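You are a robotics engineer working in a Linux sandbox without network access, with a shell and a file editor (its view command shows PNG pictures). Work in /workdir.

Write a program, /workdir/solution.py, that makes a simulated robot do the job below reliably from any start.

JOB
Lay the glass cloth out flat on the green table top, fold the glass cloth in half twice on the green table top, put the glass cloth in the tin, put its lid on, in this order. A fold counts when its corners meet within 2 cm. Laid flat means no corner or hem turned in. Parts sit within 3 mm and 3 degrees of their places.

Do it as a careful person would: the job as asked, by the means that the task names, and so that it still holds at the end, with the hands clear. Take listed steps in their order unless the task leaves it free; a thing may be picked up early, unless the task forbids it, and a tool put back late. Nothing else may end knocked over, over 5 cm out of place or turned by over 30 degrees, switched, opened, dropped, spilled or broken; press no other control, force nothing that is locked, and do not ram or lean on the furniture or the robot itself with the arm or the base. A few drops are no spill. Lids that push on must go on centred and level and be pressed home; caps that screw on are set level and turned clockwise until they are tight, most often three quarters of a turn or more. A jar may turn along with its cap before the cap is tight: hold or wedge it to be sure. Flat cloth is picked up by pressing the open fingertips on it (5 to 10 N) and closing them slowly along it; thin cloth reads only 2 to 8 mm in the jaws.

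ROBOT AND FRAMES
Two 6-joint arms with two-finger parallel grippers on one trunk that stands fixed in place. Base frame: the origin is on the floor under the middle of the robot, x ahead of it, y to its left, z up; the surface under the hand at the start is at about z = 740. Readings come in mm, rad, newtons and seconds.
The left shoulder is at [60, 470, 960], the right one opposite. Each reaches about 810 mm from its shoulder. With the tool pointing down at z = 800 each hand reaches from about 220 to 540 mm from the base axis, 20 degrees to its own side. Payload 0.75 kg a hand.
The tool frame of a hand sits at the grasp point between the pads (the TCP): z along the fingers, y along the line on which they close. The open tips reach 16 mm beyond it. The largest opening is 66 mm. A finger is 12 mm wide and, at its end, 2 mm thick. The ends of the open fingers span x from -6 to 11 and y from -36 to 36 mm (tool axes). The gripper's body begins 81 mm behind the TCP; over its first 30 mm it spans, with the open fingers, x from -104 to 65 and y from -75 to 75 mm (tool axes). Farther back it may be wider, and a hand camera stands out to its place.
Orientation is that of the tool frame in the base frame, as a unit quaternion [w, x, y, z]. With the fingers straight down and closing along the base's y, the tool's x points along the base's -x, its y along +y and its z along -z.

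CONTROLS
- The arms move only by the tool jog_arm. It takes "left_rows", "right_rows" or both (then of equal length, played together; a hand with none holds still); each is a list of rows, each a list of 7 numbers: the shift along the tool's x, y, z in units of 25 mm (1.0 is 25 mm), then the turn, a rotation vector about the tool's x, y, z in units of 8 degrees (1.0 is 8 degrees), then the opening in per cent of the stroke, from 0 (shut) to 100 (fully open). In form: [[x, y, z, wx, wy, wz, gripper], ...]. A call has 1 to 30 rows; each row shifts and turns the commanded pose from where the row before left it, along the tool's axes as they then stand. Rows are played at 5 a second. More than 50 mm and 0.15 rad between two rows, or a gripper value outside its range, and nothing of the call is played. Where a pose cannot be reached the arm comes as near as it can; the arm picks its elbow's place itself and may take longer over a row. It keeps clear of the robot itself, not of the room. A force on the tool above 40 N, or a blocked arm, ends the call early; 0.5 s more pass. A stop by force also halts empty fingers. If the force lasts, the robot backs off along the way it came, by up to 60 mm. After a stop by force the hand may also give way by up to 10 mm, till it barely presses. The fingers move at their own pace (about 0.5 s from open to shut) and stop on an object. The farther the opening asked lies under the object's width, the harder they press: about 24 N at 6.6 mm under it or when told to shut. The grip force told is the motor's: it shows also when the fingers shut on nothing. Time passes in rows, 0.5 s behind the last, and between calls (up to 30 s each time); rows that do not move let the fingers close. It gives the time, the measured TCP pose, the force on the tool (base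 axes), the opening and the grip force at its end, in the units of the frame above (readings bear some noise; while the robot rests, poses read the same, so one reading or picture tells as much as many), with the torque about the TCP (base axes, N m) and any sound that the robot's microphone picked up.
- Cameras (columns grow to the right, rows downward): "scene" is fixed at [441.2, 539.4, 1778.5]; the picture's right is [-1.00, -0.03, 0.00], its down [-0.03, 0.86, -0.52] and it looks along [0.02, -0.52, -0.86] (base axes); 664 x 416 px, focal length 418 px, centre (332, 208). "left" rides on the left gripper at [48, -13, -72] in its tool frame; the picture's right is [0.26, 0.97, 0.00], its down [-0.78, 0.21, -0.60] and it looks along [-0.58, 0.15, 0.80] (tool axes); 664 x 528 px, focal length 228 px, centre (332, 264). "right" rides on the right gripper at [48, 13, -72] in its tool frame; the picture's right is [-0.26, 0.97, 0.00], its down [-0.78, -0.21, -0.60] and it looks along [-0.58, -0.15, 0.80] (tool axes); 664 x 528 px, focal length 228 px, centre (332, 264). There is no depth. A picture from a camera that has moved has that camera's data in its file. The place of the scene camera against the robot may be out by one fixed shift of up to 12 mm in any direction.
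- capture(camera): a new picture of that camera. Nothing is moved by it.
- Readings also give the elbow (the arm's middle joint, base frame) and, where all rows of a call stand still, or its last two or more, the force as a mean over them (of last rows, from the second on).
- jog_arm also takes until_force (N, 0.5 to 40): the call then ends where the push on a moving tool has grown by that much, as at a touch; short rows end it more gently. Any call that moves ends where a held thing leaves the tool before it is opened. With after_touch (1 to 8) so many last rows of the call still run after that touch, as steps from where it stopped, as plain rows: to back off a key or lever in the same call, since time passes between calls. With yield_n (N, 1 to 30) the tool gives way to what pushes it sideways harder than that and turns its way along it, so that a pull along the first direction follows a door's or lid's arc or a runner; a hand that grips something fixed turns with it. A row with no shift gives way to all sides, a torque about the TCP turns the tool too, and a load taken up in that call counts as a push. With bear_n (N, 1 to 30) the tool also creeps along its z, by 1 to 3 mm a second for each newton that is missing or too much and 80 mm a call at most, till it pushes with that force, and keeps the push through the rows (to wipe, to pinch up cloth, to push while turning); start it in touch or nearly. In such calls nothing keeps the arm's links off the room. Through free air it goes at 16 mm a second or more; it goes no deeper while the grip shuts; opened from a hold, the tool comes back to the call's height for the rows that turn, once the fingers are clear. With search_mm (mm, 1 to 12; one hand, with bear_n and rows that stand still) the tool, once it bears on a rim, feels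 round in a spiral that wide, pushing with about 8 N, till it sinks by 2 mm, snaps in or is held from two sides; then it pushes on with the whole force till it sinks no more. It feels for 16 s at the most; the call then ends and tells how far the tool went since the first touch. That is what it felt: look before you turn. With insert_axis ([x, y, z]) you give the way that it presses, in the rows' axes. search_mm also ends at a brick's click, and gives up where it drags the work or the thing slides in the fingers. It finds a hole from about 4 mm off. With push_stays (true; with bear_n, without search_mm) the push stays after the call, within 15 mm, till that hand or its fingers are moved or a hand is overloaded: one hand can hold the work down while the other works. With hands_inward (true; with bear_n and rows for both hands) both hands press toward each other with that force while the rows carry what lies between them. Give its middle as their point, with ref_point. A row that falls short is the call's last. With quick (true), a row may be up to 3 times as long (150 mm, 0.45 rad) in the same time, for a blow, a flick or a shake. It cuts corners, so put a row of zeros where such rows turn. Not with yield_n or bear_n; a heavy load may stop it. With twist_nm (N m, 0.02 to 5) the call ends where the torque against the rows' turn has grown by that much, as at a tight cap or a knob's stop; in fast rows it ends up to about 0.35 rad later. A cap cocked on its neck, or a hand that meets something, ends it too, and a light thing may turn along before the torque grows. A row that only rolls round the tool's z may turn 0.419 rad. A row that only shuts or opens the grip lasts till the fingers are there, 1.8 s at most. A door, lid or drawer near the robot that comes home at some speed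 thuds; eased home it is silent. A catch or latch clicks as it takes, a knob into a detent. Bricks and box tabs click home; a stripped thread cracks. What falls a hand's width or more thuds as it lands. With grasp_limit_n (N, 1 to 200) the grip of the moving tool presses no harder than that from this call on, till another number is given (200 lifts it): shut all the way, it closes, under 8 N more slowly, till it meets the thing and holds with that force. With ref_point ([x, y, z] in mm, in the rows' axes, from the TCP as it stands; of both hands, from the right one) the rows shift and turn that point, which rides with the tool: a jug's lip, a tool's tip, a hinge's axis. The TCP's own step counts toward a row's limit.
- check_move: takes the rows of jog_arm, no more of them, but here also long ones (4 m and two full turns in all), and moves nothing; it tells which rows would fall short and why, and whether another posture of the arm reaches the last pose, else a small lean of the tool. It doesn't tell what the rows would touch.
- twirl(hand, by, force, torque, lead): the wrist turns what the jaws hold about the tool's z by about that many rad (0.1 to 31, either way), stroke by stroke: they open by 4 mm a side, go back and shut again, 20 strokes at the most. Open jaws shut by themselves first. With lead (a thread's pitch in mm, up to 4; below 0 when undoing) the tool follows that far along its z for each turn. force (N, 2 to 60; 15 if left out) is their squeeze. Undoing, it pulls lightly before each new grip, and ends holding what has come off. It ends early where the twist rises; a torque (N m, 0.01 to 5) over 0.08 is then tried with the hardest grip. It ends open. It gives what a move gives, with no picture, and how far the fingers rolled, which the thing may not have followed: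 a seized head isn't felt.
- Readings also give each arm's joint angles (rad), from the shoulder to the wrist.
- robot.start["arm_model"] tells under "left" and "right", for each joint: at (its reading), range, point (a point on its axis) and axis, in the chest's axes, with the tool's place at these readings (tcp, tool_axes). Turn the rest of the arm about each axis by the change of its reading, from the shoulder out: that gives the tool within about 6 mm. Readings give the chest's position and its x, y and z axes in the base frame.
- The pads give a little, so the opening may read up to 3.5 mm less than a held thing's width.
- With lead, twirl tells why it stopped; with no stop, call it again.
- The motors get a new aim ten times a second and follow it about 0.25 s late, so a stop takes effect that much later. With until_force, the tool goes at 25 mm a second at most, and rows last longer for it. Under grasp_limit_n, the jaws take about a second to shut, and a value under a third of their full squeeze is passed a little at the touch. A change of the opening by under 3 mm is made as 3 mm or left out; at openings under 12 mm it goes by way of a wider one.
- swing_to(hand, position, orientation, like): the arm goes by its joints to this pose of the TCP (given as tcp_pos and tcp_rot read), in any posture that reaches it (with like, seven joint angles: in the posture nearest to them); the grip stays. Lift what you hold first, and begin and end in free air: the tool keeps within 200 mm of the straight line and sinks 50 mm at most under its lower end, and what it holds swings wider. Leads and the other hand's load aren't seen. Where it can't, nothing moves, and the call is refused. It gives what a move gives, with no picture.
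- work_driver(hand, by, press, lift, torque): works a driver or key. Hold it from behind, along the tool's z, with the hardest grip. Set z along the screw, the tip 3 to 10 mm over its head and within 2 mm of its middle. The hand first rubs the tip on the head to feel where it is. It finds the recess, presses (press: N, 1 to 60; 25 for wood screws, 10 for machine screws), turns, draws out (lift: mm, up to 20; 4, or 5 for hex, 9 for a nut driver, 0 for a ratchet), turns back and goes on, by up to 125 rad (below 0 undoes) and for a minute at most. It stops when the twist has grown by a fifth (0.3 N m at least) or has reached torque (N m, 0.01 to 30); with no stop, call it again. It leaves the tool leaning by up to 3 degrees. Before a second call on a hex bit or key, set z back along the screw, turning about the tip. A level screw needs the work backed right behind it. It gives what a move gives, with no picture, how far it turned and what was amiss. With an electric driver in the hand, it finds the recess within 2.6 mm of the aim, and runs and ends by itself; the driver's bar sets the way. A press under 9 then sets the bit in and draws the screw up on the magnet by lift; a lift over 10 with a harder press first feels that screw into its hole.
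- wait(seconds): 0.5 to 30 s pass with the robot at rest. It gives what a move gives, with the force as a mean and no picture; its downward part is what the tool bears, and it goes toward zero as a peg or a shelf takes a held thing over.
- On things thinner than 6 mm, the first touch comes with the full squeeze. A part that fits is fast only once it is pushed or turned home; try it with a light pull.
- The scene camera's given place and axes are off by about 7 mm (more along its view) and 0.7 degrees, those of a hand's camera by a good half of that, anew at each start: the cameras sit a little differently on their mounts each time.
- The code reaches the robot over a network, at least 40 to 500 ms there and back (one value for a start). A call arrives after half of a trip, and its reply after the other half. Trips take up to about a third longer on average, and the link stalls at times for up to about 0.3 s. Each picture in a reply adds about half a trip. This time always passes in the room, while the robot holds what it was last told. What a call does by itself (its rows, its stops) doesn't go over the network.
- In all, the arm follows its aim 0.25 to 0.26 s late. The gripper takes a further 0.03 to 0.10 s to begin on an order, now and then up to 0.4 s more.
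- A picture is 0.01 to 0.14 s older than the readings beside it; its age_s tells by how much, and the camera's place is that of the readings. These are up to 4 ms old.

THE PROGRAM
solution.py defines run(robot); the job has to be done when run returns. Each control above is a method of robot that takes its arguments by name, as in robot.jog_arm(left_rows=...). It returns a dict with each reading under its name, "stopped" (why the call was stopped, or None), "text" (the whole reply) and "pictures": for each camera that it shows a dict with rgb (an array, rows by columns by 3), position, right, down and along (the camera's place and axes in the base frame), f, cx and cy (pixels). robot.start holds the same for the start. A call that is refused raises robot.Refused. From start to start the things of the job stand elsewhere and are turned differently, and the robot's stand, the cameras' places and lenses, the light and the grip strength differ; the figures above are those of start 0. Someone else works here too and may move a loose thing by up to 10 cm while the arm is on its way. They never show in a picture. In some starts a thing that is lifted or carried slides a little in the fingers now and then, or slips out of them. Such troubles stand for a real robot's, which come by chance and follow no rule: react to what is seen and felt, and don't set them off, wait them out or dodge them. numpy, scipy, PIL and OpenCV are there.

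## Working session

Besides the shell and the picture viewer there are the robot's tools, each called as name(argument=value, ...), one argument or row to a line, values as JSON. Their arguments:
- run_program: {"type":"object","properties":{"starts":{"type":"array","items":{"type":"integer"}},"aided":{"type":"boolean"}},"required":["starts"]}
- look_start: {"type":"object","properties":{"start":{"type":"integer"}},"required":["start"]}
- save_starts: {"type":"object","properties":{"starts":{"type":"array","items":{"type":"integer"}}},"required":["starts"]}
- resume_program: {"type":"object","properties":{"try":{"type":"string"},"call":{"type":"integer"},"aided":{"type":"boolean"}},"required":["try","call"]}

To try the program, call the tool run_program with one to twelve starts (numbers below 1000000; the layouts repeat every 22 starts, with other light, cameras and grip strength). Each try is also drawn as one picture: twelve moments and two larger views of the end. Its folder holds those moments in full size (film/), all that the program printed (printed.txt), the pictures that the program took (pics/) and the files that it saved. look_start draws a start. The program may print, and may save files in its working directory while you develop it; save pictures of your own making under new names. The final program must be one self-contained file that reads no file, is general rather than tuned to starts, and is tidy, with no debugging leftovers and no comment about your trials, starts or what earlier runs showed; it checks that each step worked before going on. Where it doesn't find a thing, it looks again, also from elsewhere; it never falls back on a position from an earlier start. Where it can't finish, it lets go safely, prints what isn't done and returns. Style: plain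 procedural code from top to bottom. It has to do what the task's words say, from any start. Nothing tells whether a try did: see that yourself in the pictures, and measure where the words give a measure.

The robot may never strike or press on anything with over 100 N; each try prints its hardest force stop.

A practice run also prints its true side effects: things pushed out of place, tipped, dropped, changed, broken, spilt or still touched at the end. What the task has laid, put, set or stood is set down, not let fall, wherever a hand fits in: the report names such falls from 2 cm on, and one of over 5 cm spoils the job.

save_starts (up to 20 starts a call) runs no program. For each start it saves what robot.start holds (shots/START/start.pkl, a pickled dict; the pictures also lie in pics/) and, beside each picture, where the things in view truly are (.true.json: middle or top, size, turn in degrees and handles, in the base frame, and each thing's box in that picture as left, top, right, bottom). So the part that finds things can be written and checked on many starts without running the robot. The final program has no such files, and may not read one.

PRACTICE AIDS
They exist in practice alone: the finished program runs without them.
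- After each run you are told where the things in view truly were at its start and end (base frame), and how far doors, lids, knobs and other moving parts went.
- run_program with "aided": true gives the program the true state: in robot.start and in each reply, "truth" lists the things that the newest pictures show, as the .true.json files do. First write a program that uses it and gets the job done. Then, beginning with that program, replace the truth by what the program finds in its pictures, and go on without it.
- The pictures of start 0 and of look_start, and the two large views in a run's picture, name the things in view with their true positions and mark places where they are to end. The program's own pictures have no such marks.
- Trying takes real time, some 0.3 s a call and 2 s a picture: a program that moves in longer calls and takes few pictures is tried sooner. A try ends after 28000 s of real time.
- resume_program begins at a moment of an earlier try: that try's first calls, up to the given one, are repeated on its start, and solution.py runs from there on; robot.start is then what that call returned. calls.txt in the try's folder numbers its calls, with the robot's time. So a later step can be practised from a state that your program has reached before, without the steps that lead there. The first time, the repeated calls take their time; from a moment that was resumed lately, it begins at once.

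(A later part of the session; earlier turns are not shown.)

```bash
cd /workdir; cat dev/parts/p9.py; awk '$1>204 && $1<300' runs/056_start89/log.txt | cut -c1-260
```

```text
# ---------------------------------------------------------------- the job

STEPS = ("laying the cloth flat", "folding it twice", "putting it in the tin", "putting the lid on")
PATIENCE, TRIES = 1200.0, 5


def begin(robot):
    start = robot.start
    state.clear()
    state.update({"robot": robot, "readings": start, "sightings": [], "table colour": {}, "adrift": set(),
                  "pinched": {}, "failed": [], "misses": 0, "hung": 0, "pulls": 0, "lays": 0, "done": 0,
                  "folds": 0, "spine": 0.0, "free": "left", "overshoot": 0.0, "allowance": {hand: 0.0 for hand in HANDS},
                  "offsets": {camera: np.zeros(6) for camera in ("scene",) + HANDS},
                  "mount": {hand: np.zeros(3) for hand in HANDS},
                  "mounts seen": {hand: [] for hand in HANDS}})
    state["shoulder"] = {hand: np.add(start["chest position"], start["arm_model"][hand]["point"][1])
                         for hand in HANDS}
    state["aim"] = {hand: read_pose(hand) for hand in HANDS}
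    state["opening"] = {hand: 100.0 for hand in HANDS}
    for hand in HANDS:
        prepare(hand, start["pictures"][hand])


def corners_meet(view, corners):
    """Whether the corners of the cloth that is folded twice lie close enough together."""
    step, aside = top_layer_offset(view, corners)
    note("OFFSET", step, aside, state["overshoot"])  #D
    return np.hypot(max(step, state["overshoot"]), aside) < allowed_gap()


def allowed_gap():
    """How far apart the corners may seem: short of their limit while a fold is judged and can be done again."""
    return FOLD_GAP + 5 * (state["done"] == 2 or state["readings"]["time"] > PATIENCE - 250)


def lay_fold_and_stow():
    """Look at the cloth and do what comes next for it, until it lies folded in the tin."""
    generator = np.random.default_rng(0)
    centre, spreads, leeway, tries = None, 0, 0, 0
    while state["readings"]["time"] < PATIENCE + 150 * state["done"]:
        view = survey(centre)
        _D["round"] = _D.get("round", -1) + 1; note("ROUND", state["folds"], spreads, "area", view["area"] / CLOTH ** 2); draw("round", view); pairs("NOW"); dump_state("r%d" % _D["round"]); out_of_time()  #D
        folded = state["folds"] and tries < TRIES and folded_corners(view)
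        square = square_corners(view, leeway)
        centre, tries = view["centre"], tries + 1
        if folded and state["folds"] == 2 and corners_meet(view, folded):
            if state["done"] < 2:
                state["done"], tries = 2, 1
            measure_tin(state["tin"])
            facing, centre = runway()
            turn = wrapped(facing + 180 - state["spine"])
            if distance(view["centre"], centre) > 30 or abs(turn) > 12:
                slide(either_hand(view["centre"], turn), view["centre"], centre - view["centre"])
            elif draw_into_tin(spine_spot(folded, (0, 0, 0, 25, -25, 0)[tries])):
                if lies_folded_in_tin(allowed_gap()):
                    return
                empty_tin()
                centre = None
        elif folded and state["folds"] == 1 and (tries > 1 or halves_meet(view, folded)):
            spots = end_spots(view, folded)
            if abs(wrapped(state["spine"] - 90, 180)) > 20 or not plan_pinch(spots):
                centre = turn_strip(view)
            elif lift_end(spots):
                tries = 0 if fold_again() else TRIES
                centre = np.array([FAR_END - CLOTH / 4, centre[1]])
                state.update(folds=2, spine=180.0)
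        elif square and plan_pinch(middle_spots(view, square)):
            state["done"] = 1
            if fold_in_half(middle_spots(view, square)):
                centre, tries = np.array([state["top"][0, 0] + 160, state["middle"]]), 0
                state.update(folds=1, spine=0.0)
        else:
            leeway = min(leeway + 4 * bool(square_corners(view, 12)), 10)
            centre = spread(view, lambda: generator.normal(0, 0.7 * spreads))
            spreads, tries, state["done"] = min(spreads + 1, 6), TRIES, 0
    raise Unfinished("the cloth does not come to lie as it should")


def let_go_safely():
    """Lower what the hands still hold until it rests, and open them."""
    for hand in HANDS:
        if state["opening"][hand] == 0:
            rest = KNOB_TOP - 22 if holds_knob(hand) else TABLE + 10
            move({hand: (at(aim_of(hand)[0], rest), None, None)}, speed=100, until_force=20)
            set_grip([hand], STROKE)
            move({hand: (aim_of(hand)[0] + 80 * UP, None, None)})


def run(robot):
    begin(robot)
    try:
        make_room()
        lay_fold_and_stow()
        state["done"] = 3
        put_lid_on()
    except (Unfinished, robot.Refused) as trouble:
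        print("Not done: %s (%s)." % (", ".join(STEPS[state["done"]:]), trouble))
        note("UNFINISHED", trouble)  #D
        let_go_safely()
    park(HANDS)
    pairs("FINAL"); true_thing("tin"); true_thing("tin lid")  #D
204.3   . l [455.3 188.6 1002.4] lag [-2.74 3.2 -11.9] hd -90 tl 15 ro -1 F [1.10 -1.10 -1.10] g 66.1 w564
204.3   . r [460.4 -183.7 1006.2] lag [2.37 1.71 -8.1] hd 90 tl 15 ro 1 F [6.5 4.7 1.10] g 65.9 w564
204.3 TRUE survey open 0.50 top 753.0 ((274 -75 743) (624 -97 747) (619 -95 741) (269 -76 741))
204.3 ROUND 1 3 area 0.52
204.3 TRUE NOW open 0.50 top 753.0 ((274 -75 743) (624 -97 747) (619 -95 741) (269 -76 741))
204.3 PAIRS NOW (5 8)
204.3 STATE r5
204.3 folded? ([345.4 182.5 348.8 178.6] [0.48 1.84 7.4 6.1] [7.0 1.95 3.9 1.36])
204.3 TRUE chk open 0.50 top 753.0 ((274 -75 743) (624 -97 747) (619 -95 741) (269 -76 741))
204.3 JUDGE 1 True 8.1
204.3 flat? ()
204.3 strip 347.1 5.2 (2.75 0.65) (10.8 0.64)
210.2   . l [302.5 108.3 821.7] lag [4.0 -4.3 6.7] hd -92 tl 29 ro 1 F [0.20 -0.60 1.90] g 66.1 w576
210.2   . r [293.2 -71.6 822.6] lag [3.6 0.48 7.6] hd -87 tl -0 ro 3 F [1.30 1.60 2.30] g 65.9 w576
210.2 corner left [290.3 96.8] place=[290.3 97.9] inward=-50.2 index=340 angles=[97.1 93.0 90.3]
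210.2 corner right [283.7 -85.6] place=[273.5 -72.9] inward=38.5 index=285 angles=[93.8 91.0 91.2]
211.8   . l [299.1 112.8 816.5] lag [0.46 -4.5 1.54] hd -92 tl 33 ro 0 F [2.50 -2.40 -0.70] g 66.1 w582
211.8   . r [281.7 -64.8 810.5] lag [2.09 -1.28 -4.5] hd -87 tl -3 ro 2 F [3.7 5.1 -2.60] g 65.9 w582
213.1   . l [298.1 84.4 758.7] lag [0.32 -1.15 3.7] hd -92 tl 32 ro 0 F [-2.00 2.80 2.50] g 43.9 w584
213.1   . r [281.4 -55.4 761.9] lag [-0.46 3.7 6.9] hd -87 tl -4 ro 3 F [-0.10 0.30 1.40] g 43.9 w584
215.1   . l [298.8 84.2 757.7] lag [1.31 -2.57 2.67] hd -92 tl 32 ro 1 F [-2.10 1.20 3.9] g 43.9 w586
215.1   . r [282.9 -60.5 760.0] lag [0.60 2.43 5.0] hd -87 tl -4 ro 3 F [0.10 0.10 2.00] g 43.9 w586
215.1 landing left=[1.00 -1.42 17.7] right=[1.06 -1.30 20.0]
216.6   . l [298.5 82.6 745.7] lag [3.1 -7.4 6.2] hd -92 tl 33 ro 1 F [-0.40 -1.20 2.20] g 43.9 w592
216.6   . r [281.4 -62.5 743.6] lag [1.06 4.0 4.4] hd -87 tl -4 ro 3 F [0.00 1.10 1.90] g 43.9 w592
216.6 pressed left=([1.06 -4.1 5.7] -0.19) right=([-0.90 0.41 3.6] -0.31)
218.0   . l [297.9 82.9 744.0] lag [3.8 -9.2 8.6] hd -92 tl 33 ro 1 F [2.00 -2.00 3.6] g 44.1 w600
218.0   . r [280.7 -64.4 740.3] lag [1.58 4.3 5.5] hd -87 tl -4 ro 3 F [-0.20 1.20 2.70] g 43.9 w600
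218.0 pressed left=([0.42 -3.8 4.0] 1.11) right=([-1.62 -1.54 0.31] -0.17)
219.4   . l [298.0 82.7 743.8] lag [5.3 -11.6 12.7] hd -92 tl 34 ro 1 F [1.90 -0.20 7.7] g 43.9 w609
219.4   . r [280.6 -64.9 738.5] lag [2.66 6.1 8.0] hd -87 tl -5 ro 3 F [0.50 0.40 5.4] g 43.9 w609
219.4 pressed left=([0.55 -4.0 3.8] 5.0) right=([-1.79 -2.01 -1.51] 3.1)
220.7   . l [298.3 82.7 743.4] lag [6.9 -13.7 16.5] hd -92 tl 34 ro 2 F [-0.30 1.10 13.0] g 43.7 w618
220.7   . r [281.0 -64.6 738.4] lag [4.3 8.8 12.2] hd -87 tl -5 ro 3 F [-0.10 0.40 13.9] g 43.9 w618
220.7 pressed left=([0.88 -4.0 3.4] 10.4) right=([-1.38 -1.66 -1.65] 11.8)
220.7 depth left 11.4
220.7 depth right 4.4
223.1   . l [296.2 85.9 758.9] lag [1.49 -0.91 3.9] hd -92 tl 33 ro 0 F [-1.40 2.70 2.70] g 43.9 w632
223.1   . r [285.0 -63.4 757.9] lag [-0.19 -0.40 2.94] hd -87 tl -4 ro 2 F [-1.60 -2.80 1.60] g 43.9 w632
223.1 landing left=[-1.52 0.35 18.9] right=[3.1 -4.2 17.9]
224.7   . l [297.3 85.6 745.7] lag [4.6 -4.6 6.2] hd -92 tl 33 ro 1 F [0.70 0.00 1.80] g 43.9 w634
224.7   . r [286.1 -62.1 745.4] lag [2.86 4.5 6.3] hd -87 tl -5 ro 3 F [0.40 2.10 2.10] g 43.9 w634
224.7 pressed left=([2.56 -1.25 5.7] -0.69) right=([0.87 0.86 5.4] -0.03)
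226.0   . l [297.7 85.1 743.6] lag [6.3 -7.1 8.2] hd -92 tl 33 ro 1 F [0.30 0.40 3.5] g 43.9 w639
226.0   . r [285.2 -64.3 740.9] lag [3.3 4.6 6.1] hd -87 tl -5 ro 3 F [0.00 2.10 2.50] g 43.9 w639
226.0 pressed left=([2.99 -1.70 3.6] 0.11) right=([0.06 -1.30 0.94] 0.31)
227.3   . l [297.8 84.8 743.2] lag [7.7 -9.6 12.0] hd -92 tl 34 ro 1 F [0.90 0.40 8.0] g 43.9 w646
227.3   . r [284.5 -65.6 738.3] lag [3.8 5.6 7.8] hd -87 tl -5 ro 3 F [0.00 1.60 5.8] g 43.9 w646
227.3 pressed left=([3.1 -2.00 3.2] 4.5) right=([-0.73 -2.60 -1.70] 3.1)
228.7   . l [298.1 84.2 743.3] lag [9.3 -12.3 16.3] hd -92 tl 34 ro 2 F [-0.40 0.40 12.9] g 43.9 w653
228.7   . r [284.7 -65.6 738.0] lag [5.2 7.9 11.9] hd -87 tl -5 ro 3 F [-1.40 1.30 12.7] g 43.7 w653
228.7 pressed left=([3.3 -2.59 3.3] 9.1) right=([-0.53 -2.58 -1.95] 11.0)
228.7 depth left 16.4
228.7 depth right 10.4
231.1   . l [289.9 84.0 760.5] lag [1.83 -3.1 5.5] hd -92 tl 33 ro 1 F [-0.10 1.60 2.10] g 43.9 w669
231.1 landing left=[-7.9 -1.58 20.5] right=[2.68 -6.4 -1.85]
232.7   . l [289.3 83.7 747.0] lag [3.2 -6.7 7.3] hd -92 tl 33 ro 1 F [-0.60 0.40 1.50] g 43.9 w677
232.7 pressed left=([1.22 -3.4 7.0] -0.05)
234.0   . l [287.9 84.5 743.9] lag [3.1 -8.0 8.4] hd -92 tl 33 ro 1 F [0.90 -2.20 3.4] g 44.1 w684
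234.0 pressed left=([-0.12 -2.63 3.9] 0.34)
235.3   . l [288.3 84.0 743.5] lag [4.8 -10.7 12.2] hd -92 tl 34 ro 1 F [-0.10 0.80 7.8] g 43.9 w691
235.3 pressed left=([0.26 -3.1 3.5] 5.2)
235.3 depth left 8.7
237.5   . l [300.9 83.0 743.4] lag [-2.61 -10.9 12.7] hd -93 tl 34 ro 2 F [-4.5 3.6 11.4] g 22.3 w704
237.5   . r [299.0 -63.9 738.4] lag [-0.37 8.5 13.0] hd -87 tl -5 ro 5 F [-3.3 -0.70 11.9] g 22.0 w704
238.5   . l [303.7 83.1 743.7] lag [0.17 -10.7 13.0] hd -93 tl 33 ro 1 F [-4.0 2.60 9.6] g 12.4 w709
238.5   . r [301.6 -63.8 739.0] lag [2.25 8.6 13.5] hd -87 tl -5 ro 5 F [-3.9 -0.40 9.9] g 14.4 w709
240.2   . l [306.1 82.6 744.0] lag [2.57 -11.3 13.4] hd -92 tl 34 ro 2 F [-0.90 -0.10 9.6] g 2.30 w719
240.2   . r [302.4 -64.0 739.1] lag [3.1 8.4 13.6] hd -87 tl -5 ro 5 F [-1.40 -1.20 10.8] g 3.2 w719
240.2 closed left=([18.1 -4.5 4.0] 2.30) right=([17.2 -0.96 -0.93] 3.2)
242.0   . l [304.3 85.5 749.4] lag [-3.7 -0.82 -4.6] hd -93 tl 32 ro 0 F [-1.10 0.10 -2.60] g 2.30 w729
242.0   . r [302.1 -64.2 747.9] lag [-2.99 -2.23 -6.1] hd -87 tl -3 ro 3 F [-0.60 0.90 -2.60] g 3.2 w729
242.0 lifted (2.30 3.2)
242.0 TRUE taken open 0.48 top 775.0 ((300 -76 775) (622 -96 747) (617 -95 741) (299 -78 751))
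242.0 ENDS taken r top (-3 14 3) (-2 12 27) low (320 32 -1) (315 31 -7) hp 24 lp 8 max 324 xy 324 tip (0 0 0) ref (302 -64 748) g (3.2 2.30)
243.4   . l [335.1 84.5 793.0] lag [-8.0 -1.80 -7.0] hd -93 tl 35 ro -1 F [-1.20 -1.20 -3.1] g 2.30 w742
243.4   . r [333.1 -64.0 790.7] lag [-6.9 -0.65 -9.3] hd -87 tl -4 ro -1 F [-1.00 1.50 -2.20] g 3.2 w742
243.4 TRUE lifted open 0.43 top 818.0 ((333 -77 818) (622 -96 747) (617 -95 741) (330 -79 794))
243.4 ENDS lifted r top (-3 15 3) (0 13 27) low (289 32 -44) (284 31 -50) hp 24 lp 8 max 298 xy 292 tip (0 0 0) ref (333 -64 791) g (3.2 2.30)
243.4 bare? right 0.00 1.00
246.2   . l [214.4 82.0 924.8] lag [3.3 -3.7 -0.16] hd -88 tl 35 ro 0 F [2.50 -4.8 -1.10] g 2.30 w765
246.2   . r [221.0 -61.0 921.3] lag [2.11 1.72 -3.7] hd -83 tl -4 ro -0 F [1.70 5.2 -0.80] g 3.2 w765
247.6   . l [274.0 84.9 903.5] lag [-4.0 -0.87 3.5] hd -91 tl 36 ro -10 F [-3.1 0.70 -0.30] g 2.00 w774
247.6   . r [275.8 -61.6 901.7] lag [-2.23 1.14 1.71] hd -86 tl -6 ro -10 F [-3.6 -3.7 -0.80] g 3.2 w774
249.2   . l [340.3 84.8 854.4] lag [-2.75 -0.95 2.45] hd -92 tl 36 ro -25 F [-4.0 2.40 0.90] g 1.80 w789
249.2   . r [341.4 -60.9 853.2] lag [-1.61 1.89 1.15] hd -85 tl -7 ro -25 F [-5.3 -4.9 0.10] g 3.1 w789
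250.2   . l [341.4 84.1 854.8] lag [-1.58 -1.62 2.77] hd -92 tl 36 ro -25 F [-4.3 2.90 1.20] g 1.60 w795
250.2   . r [341.6 -60.7 853.3] lag [-1.45 2.09 1.28] hd -85 tl -7 ro -25 F [-5.6 -5.1 -0.40] g 3.1 w795
250.2 TRUE out open 0.24 top 878.0 ((351 -76 878) (430 -81 747) (425 -80 741) (338 -78 857))
250.2 ENDS out r top (-90 -2 117) (-76 -4 138) low (2 0 7) (-2 0 1) hp 25 lp 8 max 156 xy 92 tip (-86 -20 113) ref (428 -80 740) g (3.1 1.60)
250.2 lower [424.8 97.4] [434.1 -76.1] 2.63 178
252.7   . l [386.7 82.1 777.6] lag [-3.1 -2.50 2.62] hd -89 tl 36 ro -30 F [-4.3 3.8 2.10] g 1.80 w817
252.7   . r [396.8 -62.2 779.4] lag [0.23 1.59 4.4] hd -82 tl -12 ro -30 F [-4.0 -2.70 1.20] g 3.1 w817
253.7   . l [387.0 82.0 777.4] lag [-2.81 -2.59 2.43] hd -89 tl 36 ro -30 F [-3.6 3.9 2.10] g 1.80 w824
253.7   . r [397.0 -62.0 779.3] lag [0.43 1.78 4.3] hd -82 tl -12 ro -30 F [-3.2 -2.10 1.50] g 3.1 w824
255.0   . l [389.9 79.9 757.2] lag [-3.4 -3.0 2.66] hd -89 tl 36 ro -31 F [-5.2 3.1 3.5] g 1.60 w833
255.0   . r [398.0 -63.4 755.0] lag [-2.12 1.97 2.25] hd -82 tl -12 ro -30 F [-8.7 -6.7 2.30] g 3.1 w833
255.0 TRUE laid open 0.23 top 780.0 ((408 -80 777) (428 -82 745) (423 -81 741) (394 -80 758))
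255.0 ENDS laid r top (-32 -2 18) (-18 -2 37) low (2 0 5) (-2 0 1) hp 24 lp 6 max 39 xy 34 tip (-27 -18 15) ref (426 -82 740) g (3.1 1.60)
255.0 AIM 32.9 left=[2.81 2.59 -2.43] right=[-0.43 -1.78 -4.3] ([-3.9 -4.8 0.23] [-2.55 0.18 -2.03])
256.5   . l [390.9 79.8 757.2] lag [-2.48 -3.2 -4.4] hd -89 tl 36 ro -30 F [0.50 0.00 -1.20] g 27.7 w844
256.5   . r [397.9 -64.4 755.6] lag [-2.29 0.96 -4.1] hd -82 tl -12 ro -30 F [4.4 5.1 -1.30] g 28.1 w844
258.0   . l [420.4 85.2 797.7] lag [-5.3 -1.02 -12.3] hd -89 tl 35 ro -27 F [-1.20 -1.00 -2.70] g 27.7 w852
258.0   . r [429.2 -62.1 799.9] lag [-3.4 0.03 -10.1] hd -82 tl -22 ro -26 F [9.1 7.2 -2.50] g 28.1 w852
258.0 TRUE up open 0.24 top 766.0 ((444 -79 749) (429 -82 744) (423 -81 741) (366 -81 748))
258.0 ENDS up r top (-60 0 8) (18 -2 9) low (3 0 4) (-3 0 1) hp 78 lp 7 max 78 xy 78 tip (3 -19 60) ref (426 -82 740) g (28.1 27.7)
261.0   . l [378.4 79.8 769.6] lag [4.7 -3.1 5.6] hd -88 tl 36 ro 5 F [0.10 -1.00 1.20] g 11.7 w861
261.0   . r [384.4 -60.7 770.6] lag [4.0 0.82 6.6] hd -82 tl -5 ro 5 F [1.40 0.80 2.60] g 12.1 w861
262.7   . l [375.6 81.9 746.1] lag [4.8 -4.5 7.8] hd -88 tl 36 ro 6 F [1.30 0.30 3.1] g 11.7 w868
262.7   . r [381.9 -64.2 745.2] lag [4.5 1.22 7.5] hd -82 tl -5 ro 5 F [1.10 1.30 2.10] g 12.1 w868
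262.7 pressed left=([1.87 -0.95 6.1] 0.30) right=([1.47 -2.69 5.2] 0.19)
264.1   . l [375.6 81.3 745.6] lag [6.5 -7.4 12.0] hd -88 tl 36 ro 6 F [0.50 0.30 7.8] g 11.5 w875
264.1   . r [382.0 -64.2 743.0] lag [6.5 3.5 10.2] hd -82 tl -5 ro 6 F [2.00 0.70 7.6] g 12.1 w875
264.1 pressed left=([1.81 -1.58 5.6] 5.1) right=([1.63 -2.72 2.98] 4.4)
265.4   . l [375.6 81.3 745.5] lag [6.5 -7.3 11.9] hd -88 tl 36 ro 6 F [0.20 0.80 7.7] g 11.5 w882
265.4   . r [382.3 -64.2 742.7] lag [8.6 5.9 14.8] hd -82 tl -5 ro 6 F [2.40 2.40 12.0] g 12.1 w882
265.4 pressed left=([1.81 -1.57 5.5] 5.6) right=([1.87 -2.70 2.65] 10.1)
265.4 TRUE pressed open 0.24 top 766.0 ((442 -80 748) (428 -83 743) (422 -81 741) (355 -80 749))
265.4 ENDS pressed r top (-70 -2 9) (17 -2 8) low (3 1 3) (-3 -1 1) hp 87 lp 7 max 87 xy 87 tip (-43 -18 3) ref (425 -82 740) g (12.1 11.5)
265.4 stroke left 49.2 -6.0
265.4 stroke right 65.3 10.1
268.1   . l [384.1 81.4 745.2] lag [-2.04 -8.0 10.3] hd -90 tl 36 ro -1 F [-4.2 2.30 6.3] g 45.7 w905
268.1   . r [395.8 -60.0 741.3] lag [-3.0 8.9 11.4] hd -81 tl -6 ro -1 F [-4.1 -2.30 8.5] g 62.8 w905
268.1 TRUE brushed open 0.26 top 769.0 ((431 -81 743) (415 -83 742) (410 -82 741) (342 -78 749))
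268.1 ENDS brushed r top (-70 -4 9) (18 -2 3) low (2 0 2) (-2 0 1) hp 89 lp 5 max 89 xy 89 tip (-17 -22 1) ref (412 -82 740) g (62.8 45.7)
269.8   . l [383.2 125.0 826.3] lag [0.19 -4.2 -3.7] hd -89 tl 36 ro -2 F [4.1 -2.90 -3.1] g 46.1 w915
269.8   . r [403.0 -107.4 822.4] lag [1.01 1.39 -7.6] hd -82 tl -5 ro -2 F [4.6 5.7 -1.50] g 62.8 w915
269.8 TRUE done open 0.26 top 778.0 ((433 -83 743) (418 -85 742) (413 -84 741) (344 -82 749))
269.8 ENDS done r top (-72 -2 9) (18 -2 3) low (2 0 2) (-2 0 1) hp 89 lp 5 max 89 xy 89 tip (-12 23 82) ref (416 -84 740) g (62.8 46.1)
275.4   . l [340.9 187.8 1006.9] lag [-0.59 2.62 -7.4] hd -90 tl 15 ro -1 F [0.80 0.20 -1.90] g 66.1 w923
275.4   . r [340.2 -184.3 1009.5] lag [-1.28 1.37 -4.9] hd 90 tl 14 ro 1 F [1.40 1.00 -1.90] g 65.9 w923
275.4 TRUE survey open 0.26 top 778.0 ((433 -83 743) (418 -85 742) (413 -84 741) (344 -82 749))
275.4 ROUND 2 3 area 0.27
275.4 TRUE NOW open 0.26 top 778.0 ((433 -83 743) (418 -85 742) (413 -84 741) (344 -82 749))
275.4 PAIRS NOW (5 15 20 69 74 89)
275.4 STATE r6
275.4 folded? ([181.3 187.1 179.8 179.9] [4.4 4.6 7.7 15.6] [0.97 1.11 14.2 0.84])
275.4 TRUE chk open 0.26 top 778.0 ((433 -83 743) (418 -85 742) (413 -84 741) (344 -82 749))
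275.4 JUDGE 2 True 89.2
275.4 flat? ()
275.4 stripes ((5.4 0.66) (4.0 0.68)) 5.2 10.1 L 187.1 347.1
275.4 OFFSET 0.18 5.5 10.1
278.9   . r [425.2 -375.0 1081.5] lag [-2.04 0.11 0.84] hd 15 tl -0 ro 1 F [-4.7 -1.40 -3.6] g 65.9 w931
278.9 find right tin (0.84 [418.1 -376.2 0.74]) 139
278.9 calibrated scene=[-1.48 3.6 -5.2 -0.13 0.03 0.38] left=[1.63 -0.14 -0.20 -3.6 -0.04 -2.62] right=[-0.97 -0.33 0.36 2.79 -1.09 0.56] left=[-3.8 5.1 8.4] right=[-2.09 1.20 2.54] ([399.9 251.7 19.0] [415.0 -377.7 0.71] [415.1 -377.6 0.69]) 2.13
278.9 TRUE tin (410.0 -380.0 765.0) -90.0 tilt 0
278.9 slide left=[347.7 2.71] 87.0
282.1   . l [350.5 0.27 834.7] lag [2.78 -2.45 4.7] hd -141 tl 0 ro 1 F [-0.20 0.20 1.30] g 59.9 w935
282.1   . r [153.0 -196.4 938.1] lag [2.98 3.6 8.1] hd 70 tl 1 ro -0 F [0.90 0.30 0.60] g 65.9 w935
284.1   . l [351.4 -0.27 769.2] lag [3.7 -2.98 5.2] hd -141 tl 0 ro 1 F [-0.40 1.20 1.80] g 59.9 w937
285.8   . l [349.7 2.55 745.3] lag [4.8 -4.8 8.4] hd -141 tl 0 ro 1 F [0.50 -0.60 4.0] g 59.9 w941
285.8 pressed left=([1.95 -0.16 5.3] 1.66)
287.2   . l [349.5 2.29 744.5] lag [6.3 -7.8 12.9] hd -142 tl 0 ro 1 F [2.90 -3.5 10.2] g 59.8 w946
287.2 pressed left=([1.80 -0.42 4.5] 9.0)
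290.9   . l [414.9 -104.5 748.8] lag [7.6 -5.5 17.2] hd -55 tl 31 ro -0 F [-0.70 -0.10 6.8] g 59.9 w961
292.3   . l [408.1 -94.2 812.2] lag [0.85 4.8 -17.8] hd -55 tl 28 ro -0 F [0.10 0.30 -3.2] g 59.9 w967
294.6   . l [413.8 77.3 1000.7] lag [1.95 -1.70 -13.7] hd -89 tl 14 ro -1 F [0.10 0.90 -3.8] g 66.1 w971
294.6   . r [409.0 -292.2 1014.2] lag [-2.79 -0.39 -0.22] hd 89 tl 15 ro 1 F [-5.1 -1.90 -1.80] g 65.9 w971
294.6 TRUE survey open 0.26 top 778.0 ((506 -19 744) (506 -34 742) (504 -40 741) (495 -107 749))
294.6 ROUND 2 3 area 0.27
294.6 TRUE NOW open 0.26 top 778.0 ((506 -19 744) (506 -34 742) (504 -40 741) (495 -107 749))
294.6 PAIRS NOW (6 15 21 68 74 89)
294.6 STATE r7
294.6 folded? ([183.1 186.9 180.1 176.2] [2.77 2.80 9.6 10.5] [1.10 2.63 10.7 1.81])
294.6 TRUE chk open 0.26 top 778.0 ((506 -19 744) (506 -34 742) (504 -40 741) (495 -107 749))
294.6 JUDGE 2 True 88.8
294.6 flat? ()
294.6 stripes ((8.3 0.69) (7.4 0.67)) 5.2 10.1 L 186.9 347.1
294.6 OFFSET 3.1 8.9 10.1
298.1   . r [424.2 -374.4 1080.8] lag [-2.35 0.19 0.14] hd 15 tl -1 ro 1 F [-5.4 -0.20 -3.2] g 65.9 w978
298.1 find right tin (0.28 [415.1 -377.6 0.76]) 140
298.1 calibrated scene=[-0.91 3.3 -5.1 -0.12 -0.02 0.45] left=[1.61 -0.13 -0.20 -3.6 -0.10 -2.77] right=[-0.98 -0.30 0.34 2.75 -1.04 0.43] left=[-3.8 5.1 8.3] right=[-2.13 1.24 2.54] ([400.0 251.1 19.1] [414.8 -378.2 0.82] [414.9 -378.1 0.80] [414.9 -378.1 0.8
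298.1 TRUE tin (410.0 -380.0 765.0) -90.0 tilt 0
```

```bash
cd /workdir; awk '$1>284 && $1<382' runs/056_start92/log.txt | grep -v "calibrated\|STATE\|PAIRS" | cut -c1-210
```

```text
286.4   . l [341.7 186.7 1007.9] lag [0.20 3.0 -6.5] hd -90 tl 15 ro -1 F [-0.10 1.00 -2.10] g 65.5 w940
286.4   . r [339.0 -189.3 1007.6] lag [-2.54 -2.11 -6.7] hd 90 tl 14 ro 0 F [-1.40 -0.30 -2.70] g 65.9 w940
286.4 TRUE survey open 0.26 top 759.0 ((417 -85 751) (422 -81 743) (421 -83 741) (405 -82 750))
286.4 ROUND 2 3 area 0.27
286.4 TRUE NOW open 0.26 top 759.0 ((417 -85 751) (422 -81 743) (421 -83 741) (405 -82 750))
286.4 folded? ([180.0 184.6 177.5 179.9] [4.0 5.9 5.9 1.99] [1.27 0.87 1.83 0.80])
286.4 TRUE chk open 0.26 top 759.0 ((417 -85 751) (422 -81 743) (421 -83 741) (405 -82 750))
286.4 JUDGE 2 True 18.4
286.4 flat? ()
286.4 stripes ((17.8 0.62) (-0.84 0.61)) 5.4 0.35 L 184.6 350.3
286.4 OFFSET 12.3 0.66 0.35
289.8   . r [420.3 -374.5 1080.1] lag [-2.63 -0.38 -0.51] hd 16 tl 0 ro 1 F [-4.2 -1.30 -2.60] g 65.9 w947
289.8 find right tin (0.31 [411.6 -377.0 0.43]) 141
289.8 TRUE tin (410.0 -380.0 765.0) -90.0 tilt 0
289.8 slide left=[337.3 8.6] 90.2
292.8   . l [340.1 6.8 837.1] lag [2.81 -1.81 7.1] hd -143 tl -0 ro 1 F [0.90 -1.70 1.70] g 59.6 w951
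292.8   . r [154.1 -202.0 932.7] lag [4.1 -2.00 2.72] hd 70 tl 1 ro -1 F [0.60 0.70 2.40] g 65.9 w951
294.8   . l [340.7 5.9 771.0] lag [3.4 -2.67 7.0] hd -144 tl -0 ro 1 F [0.90 -0.10 2.10] g 59.6 w953
296.5   . l [338.3 9.6 745.2] lag [3.7 -3.5 8.1] hd -144 tl -0 ro 1 F [0.30 -1.10 3.2] g 59.6 w957
296.5 pressed left=([1.01 1.01 5.2] 1.64)
297.9   . l [338.4 9.6 744.8] lag [5.4 -6.2 12.8] hd -144 tl -0 ro 1 F [2.20 -2.80 11.0] g 59.6 w965
297.9 pressed left=([1.05 1.00 4.8] 9.9)
301.7   . l [411.2 -102.0 746.8] lag [6.4 -3.5 14.8] hd -54 tl 31 ro 0 F [-4.2 7.3 8.7] g 59.4 w984
303.0   . l [404.7 -92.6 811.2] lag [-0.10 5.9 -18.8] hd -54 tl 28 ro 0 F [0.50 -0.80 -2.50] g 59.6 w989
305.4   . l [408.3 78.5 1004.0] lag [-0.85 -1.20 -10.4] hd -90 tl 14 ro -1 F [1.50 -1.90 -1.30] g 65.5 w992
305.4   . r [405.8 -293.4 1012.8] lag [-3.3 -2.30 -1.57] hd 90 tl 15 ro 0 F [-4.6 -0.90 -2.00] g 65.9 w992
305.4 TRUE survey open 0.26 top 757.0 ((508 -21 751) (503 -17 743) (505 -18 741) (504 -33 750))
305.4 ROUND 2 3 area 0.27
305.4 TRUE NOW open 0.26 top 757.0 ((508 -21 751) (503 -17 743) (505 -18 741) (504 -33 750))
305.4 folded? ([179.7 178.9 185.4 178.7] [3.8 2.66 10.1 0.30] [0.96 1.86 1.37 1.65])
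305.4 TRUE chk open 0.26 top 757.0 ((508 -21 751) (503 -17 743) (505 -18 741) (504 -33 750))
305.4 JUDGE 2 True 17.5
305.4 flat? ()
305.4 stripes ((19.5 0.51) (0.48 0.70)) 5.4 0.35 L 178.9 350.3
305.4 OFFSET 14.1 1.98 0.35
308.8   . r [420.3 -374.0 1079.2] lag [-2.38 -0.12 -1.47] hd 16 tl 0 ro 1 F [-5.1 -1.80 -4.3] g 65.9 w999
308.8 find right tin (0.22 [411.1 -376.9 0.47]) 142
308.8 TRUE tin (410.0 -380.0 765.0) -90.0 tilt 0
311.4   . l [151.2 198.8 930.8] lag [1.23 -1.19 0.82] hd -70 tl -0 ro 0 F [1.90 -2.70 1.10] g 65.5 w1003
311.4 TRUE PADBEFORE open 0.26 top 757.0 ((508 -21 751) (503 -17 743) (505 -18 741) (504 -33 750))
314.0   . r [417.0 -161.0 819.7] lag [5.1 0.01 4.7] hd -2 tl 1 ro 3 F [1.10 0.10 1.60] g 65.9 w1006
314.0 corner right [411.1 -186.6] ()
315.5   . r [415.4 -157.9 763.9] lag [3.3 2.19 4.9] hd -2 tl 1 ro 3 F [0.50 0.70 1.60] g 65.9 w1009
317.3   . r [412.2 -158.7 764.0] lag [3.5 3.6 5.0] hd -2 tl 1 ro 3 F [-0.10 1.30 1.60] g 65.9 w1011
317.3 landing right=[0.14 1.38 24.0]
319.0   . r [408.9 -162.3 741.5] lag [4.7 3.9 5.4] hd -2 tl 1 ro 3 F [-0.90 1.20 2.40] g 65.9 w1014
319.0 pressed right=([0.25 0.00 1.48] 0.39)
320.4   . r [408.7 -162.2 740.8] lag [5.2 4.6 6.2] hd -2 tl 1 ro 3 F [0.30 1.10 4.1] g 65.9 w1019
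320.4 pressed right=([0.07 0.03 0.79] 2.19)
321.7   . r [408.9 -162.1 740.5] lag [6.0 5.3 7.4] hd -2 tl 1 ro 3 F [1.00 1.30 10.1] g 65.9 w1023
321.7 pressed right=([0.21 0.14 0.49] 6.5)
321.7 depth right 26.5
324.4   . r [412.3 -140.2 740.9] lag [8.3 -3.8 8.5] hd -3 tl 1 ro 6 F [-3.7 -3.8 8.6] g 22.9 w1036
325.4   . r [412.3 -137.4 741.3] lag [8.3 -0.93 8.9] hd -2 tl 1 ro 6 F [-1.20 -3.4 8.0] g 13.4 w1040
326.3   . r [413.4 -136.2 741.5] lag [9.4 0.19 9.1] hd -2 tl 1 ro 6 F [0.00 -0.80 8.0] g 5.2 w1046
326.3 closed right=([4.7 26.0 1.45] 5.2)
327.9   . r [409.7 -137.8 746.4] lag [-0.10 -6.5 -7.6] hd -2 tl -0 ro 5 F [-0.60 -1.70 -1.80] g 5.2 w1052
327.9 lifted (5.2)
327.9 TRUE PADTAKEN open 0.22 top 777.0 ((501 -16 751) (496 -13 743) (498 -13 741) (497 -29 750))
327.9 grips 5.2
328.8   . r [411.2 -136.6 746.6] lag [1.41 -5.3 -2.00] hd -2 tl -0 ro 5 F [-1.30 -2.10 0.60] g 5.2 w1058
330.2   . r [410.9 -136.1 746.8] lag [1.11 -4.8 -1.84] hd -2 tl -0 ro 5 F [-3.1 -3.3 0.90] g 65.9 w1063
331.5   . r [407.7 -136.7 821.4] lag [-2.06 -5.4 -11.6] hd -2 tl -1 ro 5 F [0.60 -1.10 -3.7] g 65.9 w1066
334.7   . l [405.7 79.8 1015.9] lag [-3.2 0.36 1.48] hd -90 tl 15 ro -0 F [-5.9 4.1 -2.80] g 65.5 w1068
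334.7   . r [407.0 -292.4 1006.1] lag [-1.86 -1.07 -8.3] hd 90 tl 15 ro 1 F [0.50 0.50 -2.00] g 65.9 w1068
334.7 TRUE survey open 0.25 top 770.0 ((501 -15 751) (496 -11 743) (498 -12 741) (498 -27 750))
334.7 ROUND 2 3 area 0.25
334.7 TRUE NOW open 0.25 top 770.0 ((501 -15 751) (496 -11 743) (498 -12 741) (498 -27 750))
334.7 folded? ([176.5 175.3 187.8 153.4] [1.49 4.9 9.7 1.86] [12.5 1.58 1.30 1.80])
334.7 TRUE chk open 0.25 top 770.0 ((501 -15 751) (496 -11 743) (498 -12 741) (498 -27 750))
334.7 JUDGE 2 True 17.6
334.7 flat? ()
334.7 stripes ((19.4 0.51) (1.02 0.70)) 5.4 0.35 L 175.3 350.3
334.7 OFFSET 14.0 2.52 0.35
338.1   . r [419.8 -374.1 1078.4] lag [-2.53 0.04 -2.22] hd 16 tl 0 ro 1 F [-3.9 -1.30 -2.40] g 65.9 w1076
338.1 find right tin (0.26 [411.2 -376.8 0.46]) 142
338.1 TRUE tin (410.0 -380.0 765.0) -90.0 tilt 0
340.7   . l [152.2 197.3 930.6] lag [2.20 -2.69 0.60] hd -70 tl 0 ro 0 F [0.50 -3.7 0.70] g 65.5 w1079
340.7 TRUE PADBEFORE open 0.25 top 770.0 ((501 -15 751) (496 -11 743) (498 -12 741) (498 -27 750))
343.4   . r [399.0 -144.0 820.4] lag [4.3 0.40 5.4] hd -5 tl 1 ro 3 F [1.00 0.60 1.10] g 65.9 w1083
343.4 corner right [392.4 -169.9] ()
344.9   . r [399.1 -141.2 763.5] lag [4.4 3.2 4.5] hd -5 tl 1 ro 3 F [0.10 0.30 2.60] g 65.9 w1085
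346.6   . r [393.4 -144.2 762.7] lag [3.2 3.4 3.7] hd -5 tl 1 ro 3 F [0.20 0.30 2.30] g 65.9 w1087
346.6 landing right=[-1.22 0.17 22.7]
348.4   . r [391.1 -147.2 742.1] lag [4.5 4.0 4.6] hd -5 tl 1 ro 3 F [0.80 1.50 2.30] g 65.9 w1091
348.4 pressed right=([0.85 0.39 2.09] 0.36)
349.7   . r [390.9 -147.2 741.0] lag [5.0 4.6 5.0] hd -5 tl 1 ro 3 F [1.20 0.60 3.6] g 65.9 w1096
349.7 pressed right=([0.70 0.41 0.99] 1.49)
351.1   . r [391.0 -147.1 740.8] lag [5.8 5.4 6.3] hd -5 tl 1 ro 3 F [-0.30 0.80 3.3] g 65.9 w1101
351.1 pressed right=([0.82 0.54 0.80] 2.38)
352.4   . r [391.2 -147.1 740.6] lag [6.5 6.0 7.6] hd -5 tl 1 ro 3 F [1.00 1.50 11.2] g 65.9 w1105
352.4 pressed right=([0.97 0.55 0.59] 9.3)
352.4 depth right 33.5
354.5   . r [390.1 -151.1 761.3] lag [0.24 0.91 2.27] hd -5 tl 1 ro 2 F [-3.6 -1.40 0.50] g 65.9 w1111
354.5 landing right=[-4.6 -6.6 21.3]
356.3   . r [391.4 -151.4 744.1] lag [4.7 3.5 5.2] hd -5 tl 1 ro 3 F [0.10 0.90 1.00] g 65.9 w1114
356.3 pressed right=([1.59 0.57 4.1] 0.09)
357.6   . r [390.6 -152.2 742.0] lag [4.5 3.3 4.6] hd -5 tl 1 ro 3 F [0.00 0.90 1.90] g 65.9 w1118
357.6 pressed right=([0.81 -0.25 2.00] 0.42)
359.0   . r [390.6 -152.0 741.3] lag [5.1 4.2 5.4] hd -5 tl 1 ro 3 F [-0.30 -0.60 3.2] g 65.9 w1122
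359.0 pressed right=([0.72 -0.02 1.31] 1.59)
360.3   . r [390.7 -151.9 740.9] lag [5.8 4.9 6.4] hd -5 tl 1 ro 3 F [0.30 1.90 6.3] g 65.9 w1126
360.3 pressed right=([0.87 0.09 0.91] 4.9)
361.7   . r [390.8 -151.9 740.9] lag [6.5 5.5 7.9] hd -5 tl 1 ro 3 F [0.50 2.00 12.1] g 65.9 w1131
361.7 pressed right=([0.92 0.11 0.91] 9.6)
361.7 depth right 30.3
364.5   . r [395.1 -128.6 741.0] lag [8.1 -2.11 8.7] hd -5 tl 1 ro 6 F [-2.90 -4.5 10.1] g 22.1 w1144
365.4   . r [395.9 -126.8 741.3] lag [8.9 -0.27 9.0] hd -5 tl 1 ro 6 F [-2.80 -4.0 8.5] g 14.7 w1149
371.2   . r [396.3 -125.0 741.8] lag [9.3 1.47 9.5] hd -5 tl 1 ro 6 F [-0.20 -2.10 8.4] g 6.3 w1170
371.2 closed right=([6.4 26.9 1.81] 6.3)
372.7   . r [392.6 -127.7 745.9] lag [0.06 -6.7 -8.1] hd -5 tl -0 ro 5 F [-1.00 -1.30 -2.30] g 4.4 w1177
372.7 lifted (4.4)
372.7 TRUE PADTAKEN open 0.21 top 791.0 ((501 -19 751) (497 -15 743) (499 -16 741) (496 -32 749))
372.7 grips 4.4
373.7   . r [394.4 -126.3 746.4] lag [1.80 -5.2 -2.17] hd -5 tl 0 ro 5 F [-2.90 -2.10 0.60] g 4.4 w1183
375.0   . r [395.9 -124.1 747.7] lag [3.4 -3.0 -0.88] hd -5 tl 0 ro 5 F [-1.50 -1.80 0.70] g 65.7 w1189
376.4   . r [391.8 -127.3 820.6] lag [-0.76 -6.3 -12.4] hd -5 tl -1 ro 5 F [-0.10 -0.40 -2.40] g 65.7 w1193
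379.7   . l [404.8 79.6 1015.1] lag [-4.2 0.14 0.74] hd -90 tl 14 ro -0 F [-5.6 4.3 -2.80] g 65.5 w1196
379.7   . r [407.5 -293.0 1006.2] lag [-1.43 -1.68 -8.2] hd 90 tl 15 ro 1 F [0.30 -0.50 -2.10] g 65.7 w1196
379.7 TRUE survey open 0.24 top 775.0 ((502 -17 751) (497 -14 743) (499 -15 741) (497 -31 749))
379.7 ROUND 2 3 area 0.25
379.7 TRUE NOW open 0.24 top 775.0 ((502 -17 751) (497 -14 743) (499 -15 741) (497 -31 749))
379.7 folded? ([179.5 183.8 186.4 140.3] [0.36 7.6 8.8 2.93] [17.0 1.29 1.50 1.58])
379.7 TRUE chk open 0.24 top 775.0 ((502 -17 751) (497 -14 743) (499 -15 741) (497 -31 749))
379.7 JUDGE 2 False 18.0
379.7 flat? ()
379.7 flat? ()
379.7 options ((-35.2 [322.1 -12.2] [504.5 -19.3]) (-34.3 [504.5 -19.3] [322.1 -12.2]) (6.0 [322.1 -12.2] [339.4 -183.7]))
379.7 crowded ((2 0.00) (3 0.00) (1 6.4) (2 3.9) (3 167.7))
```

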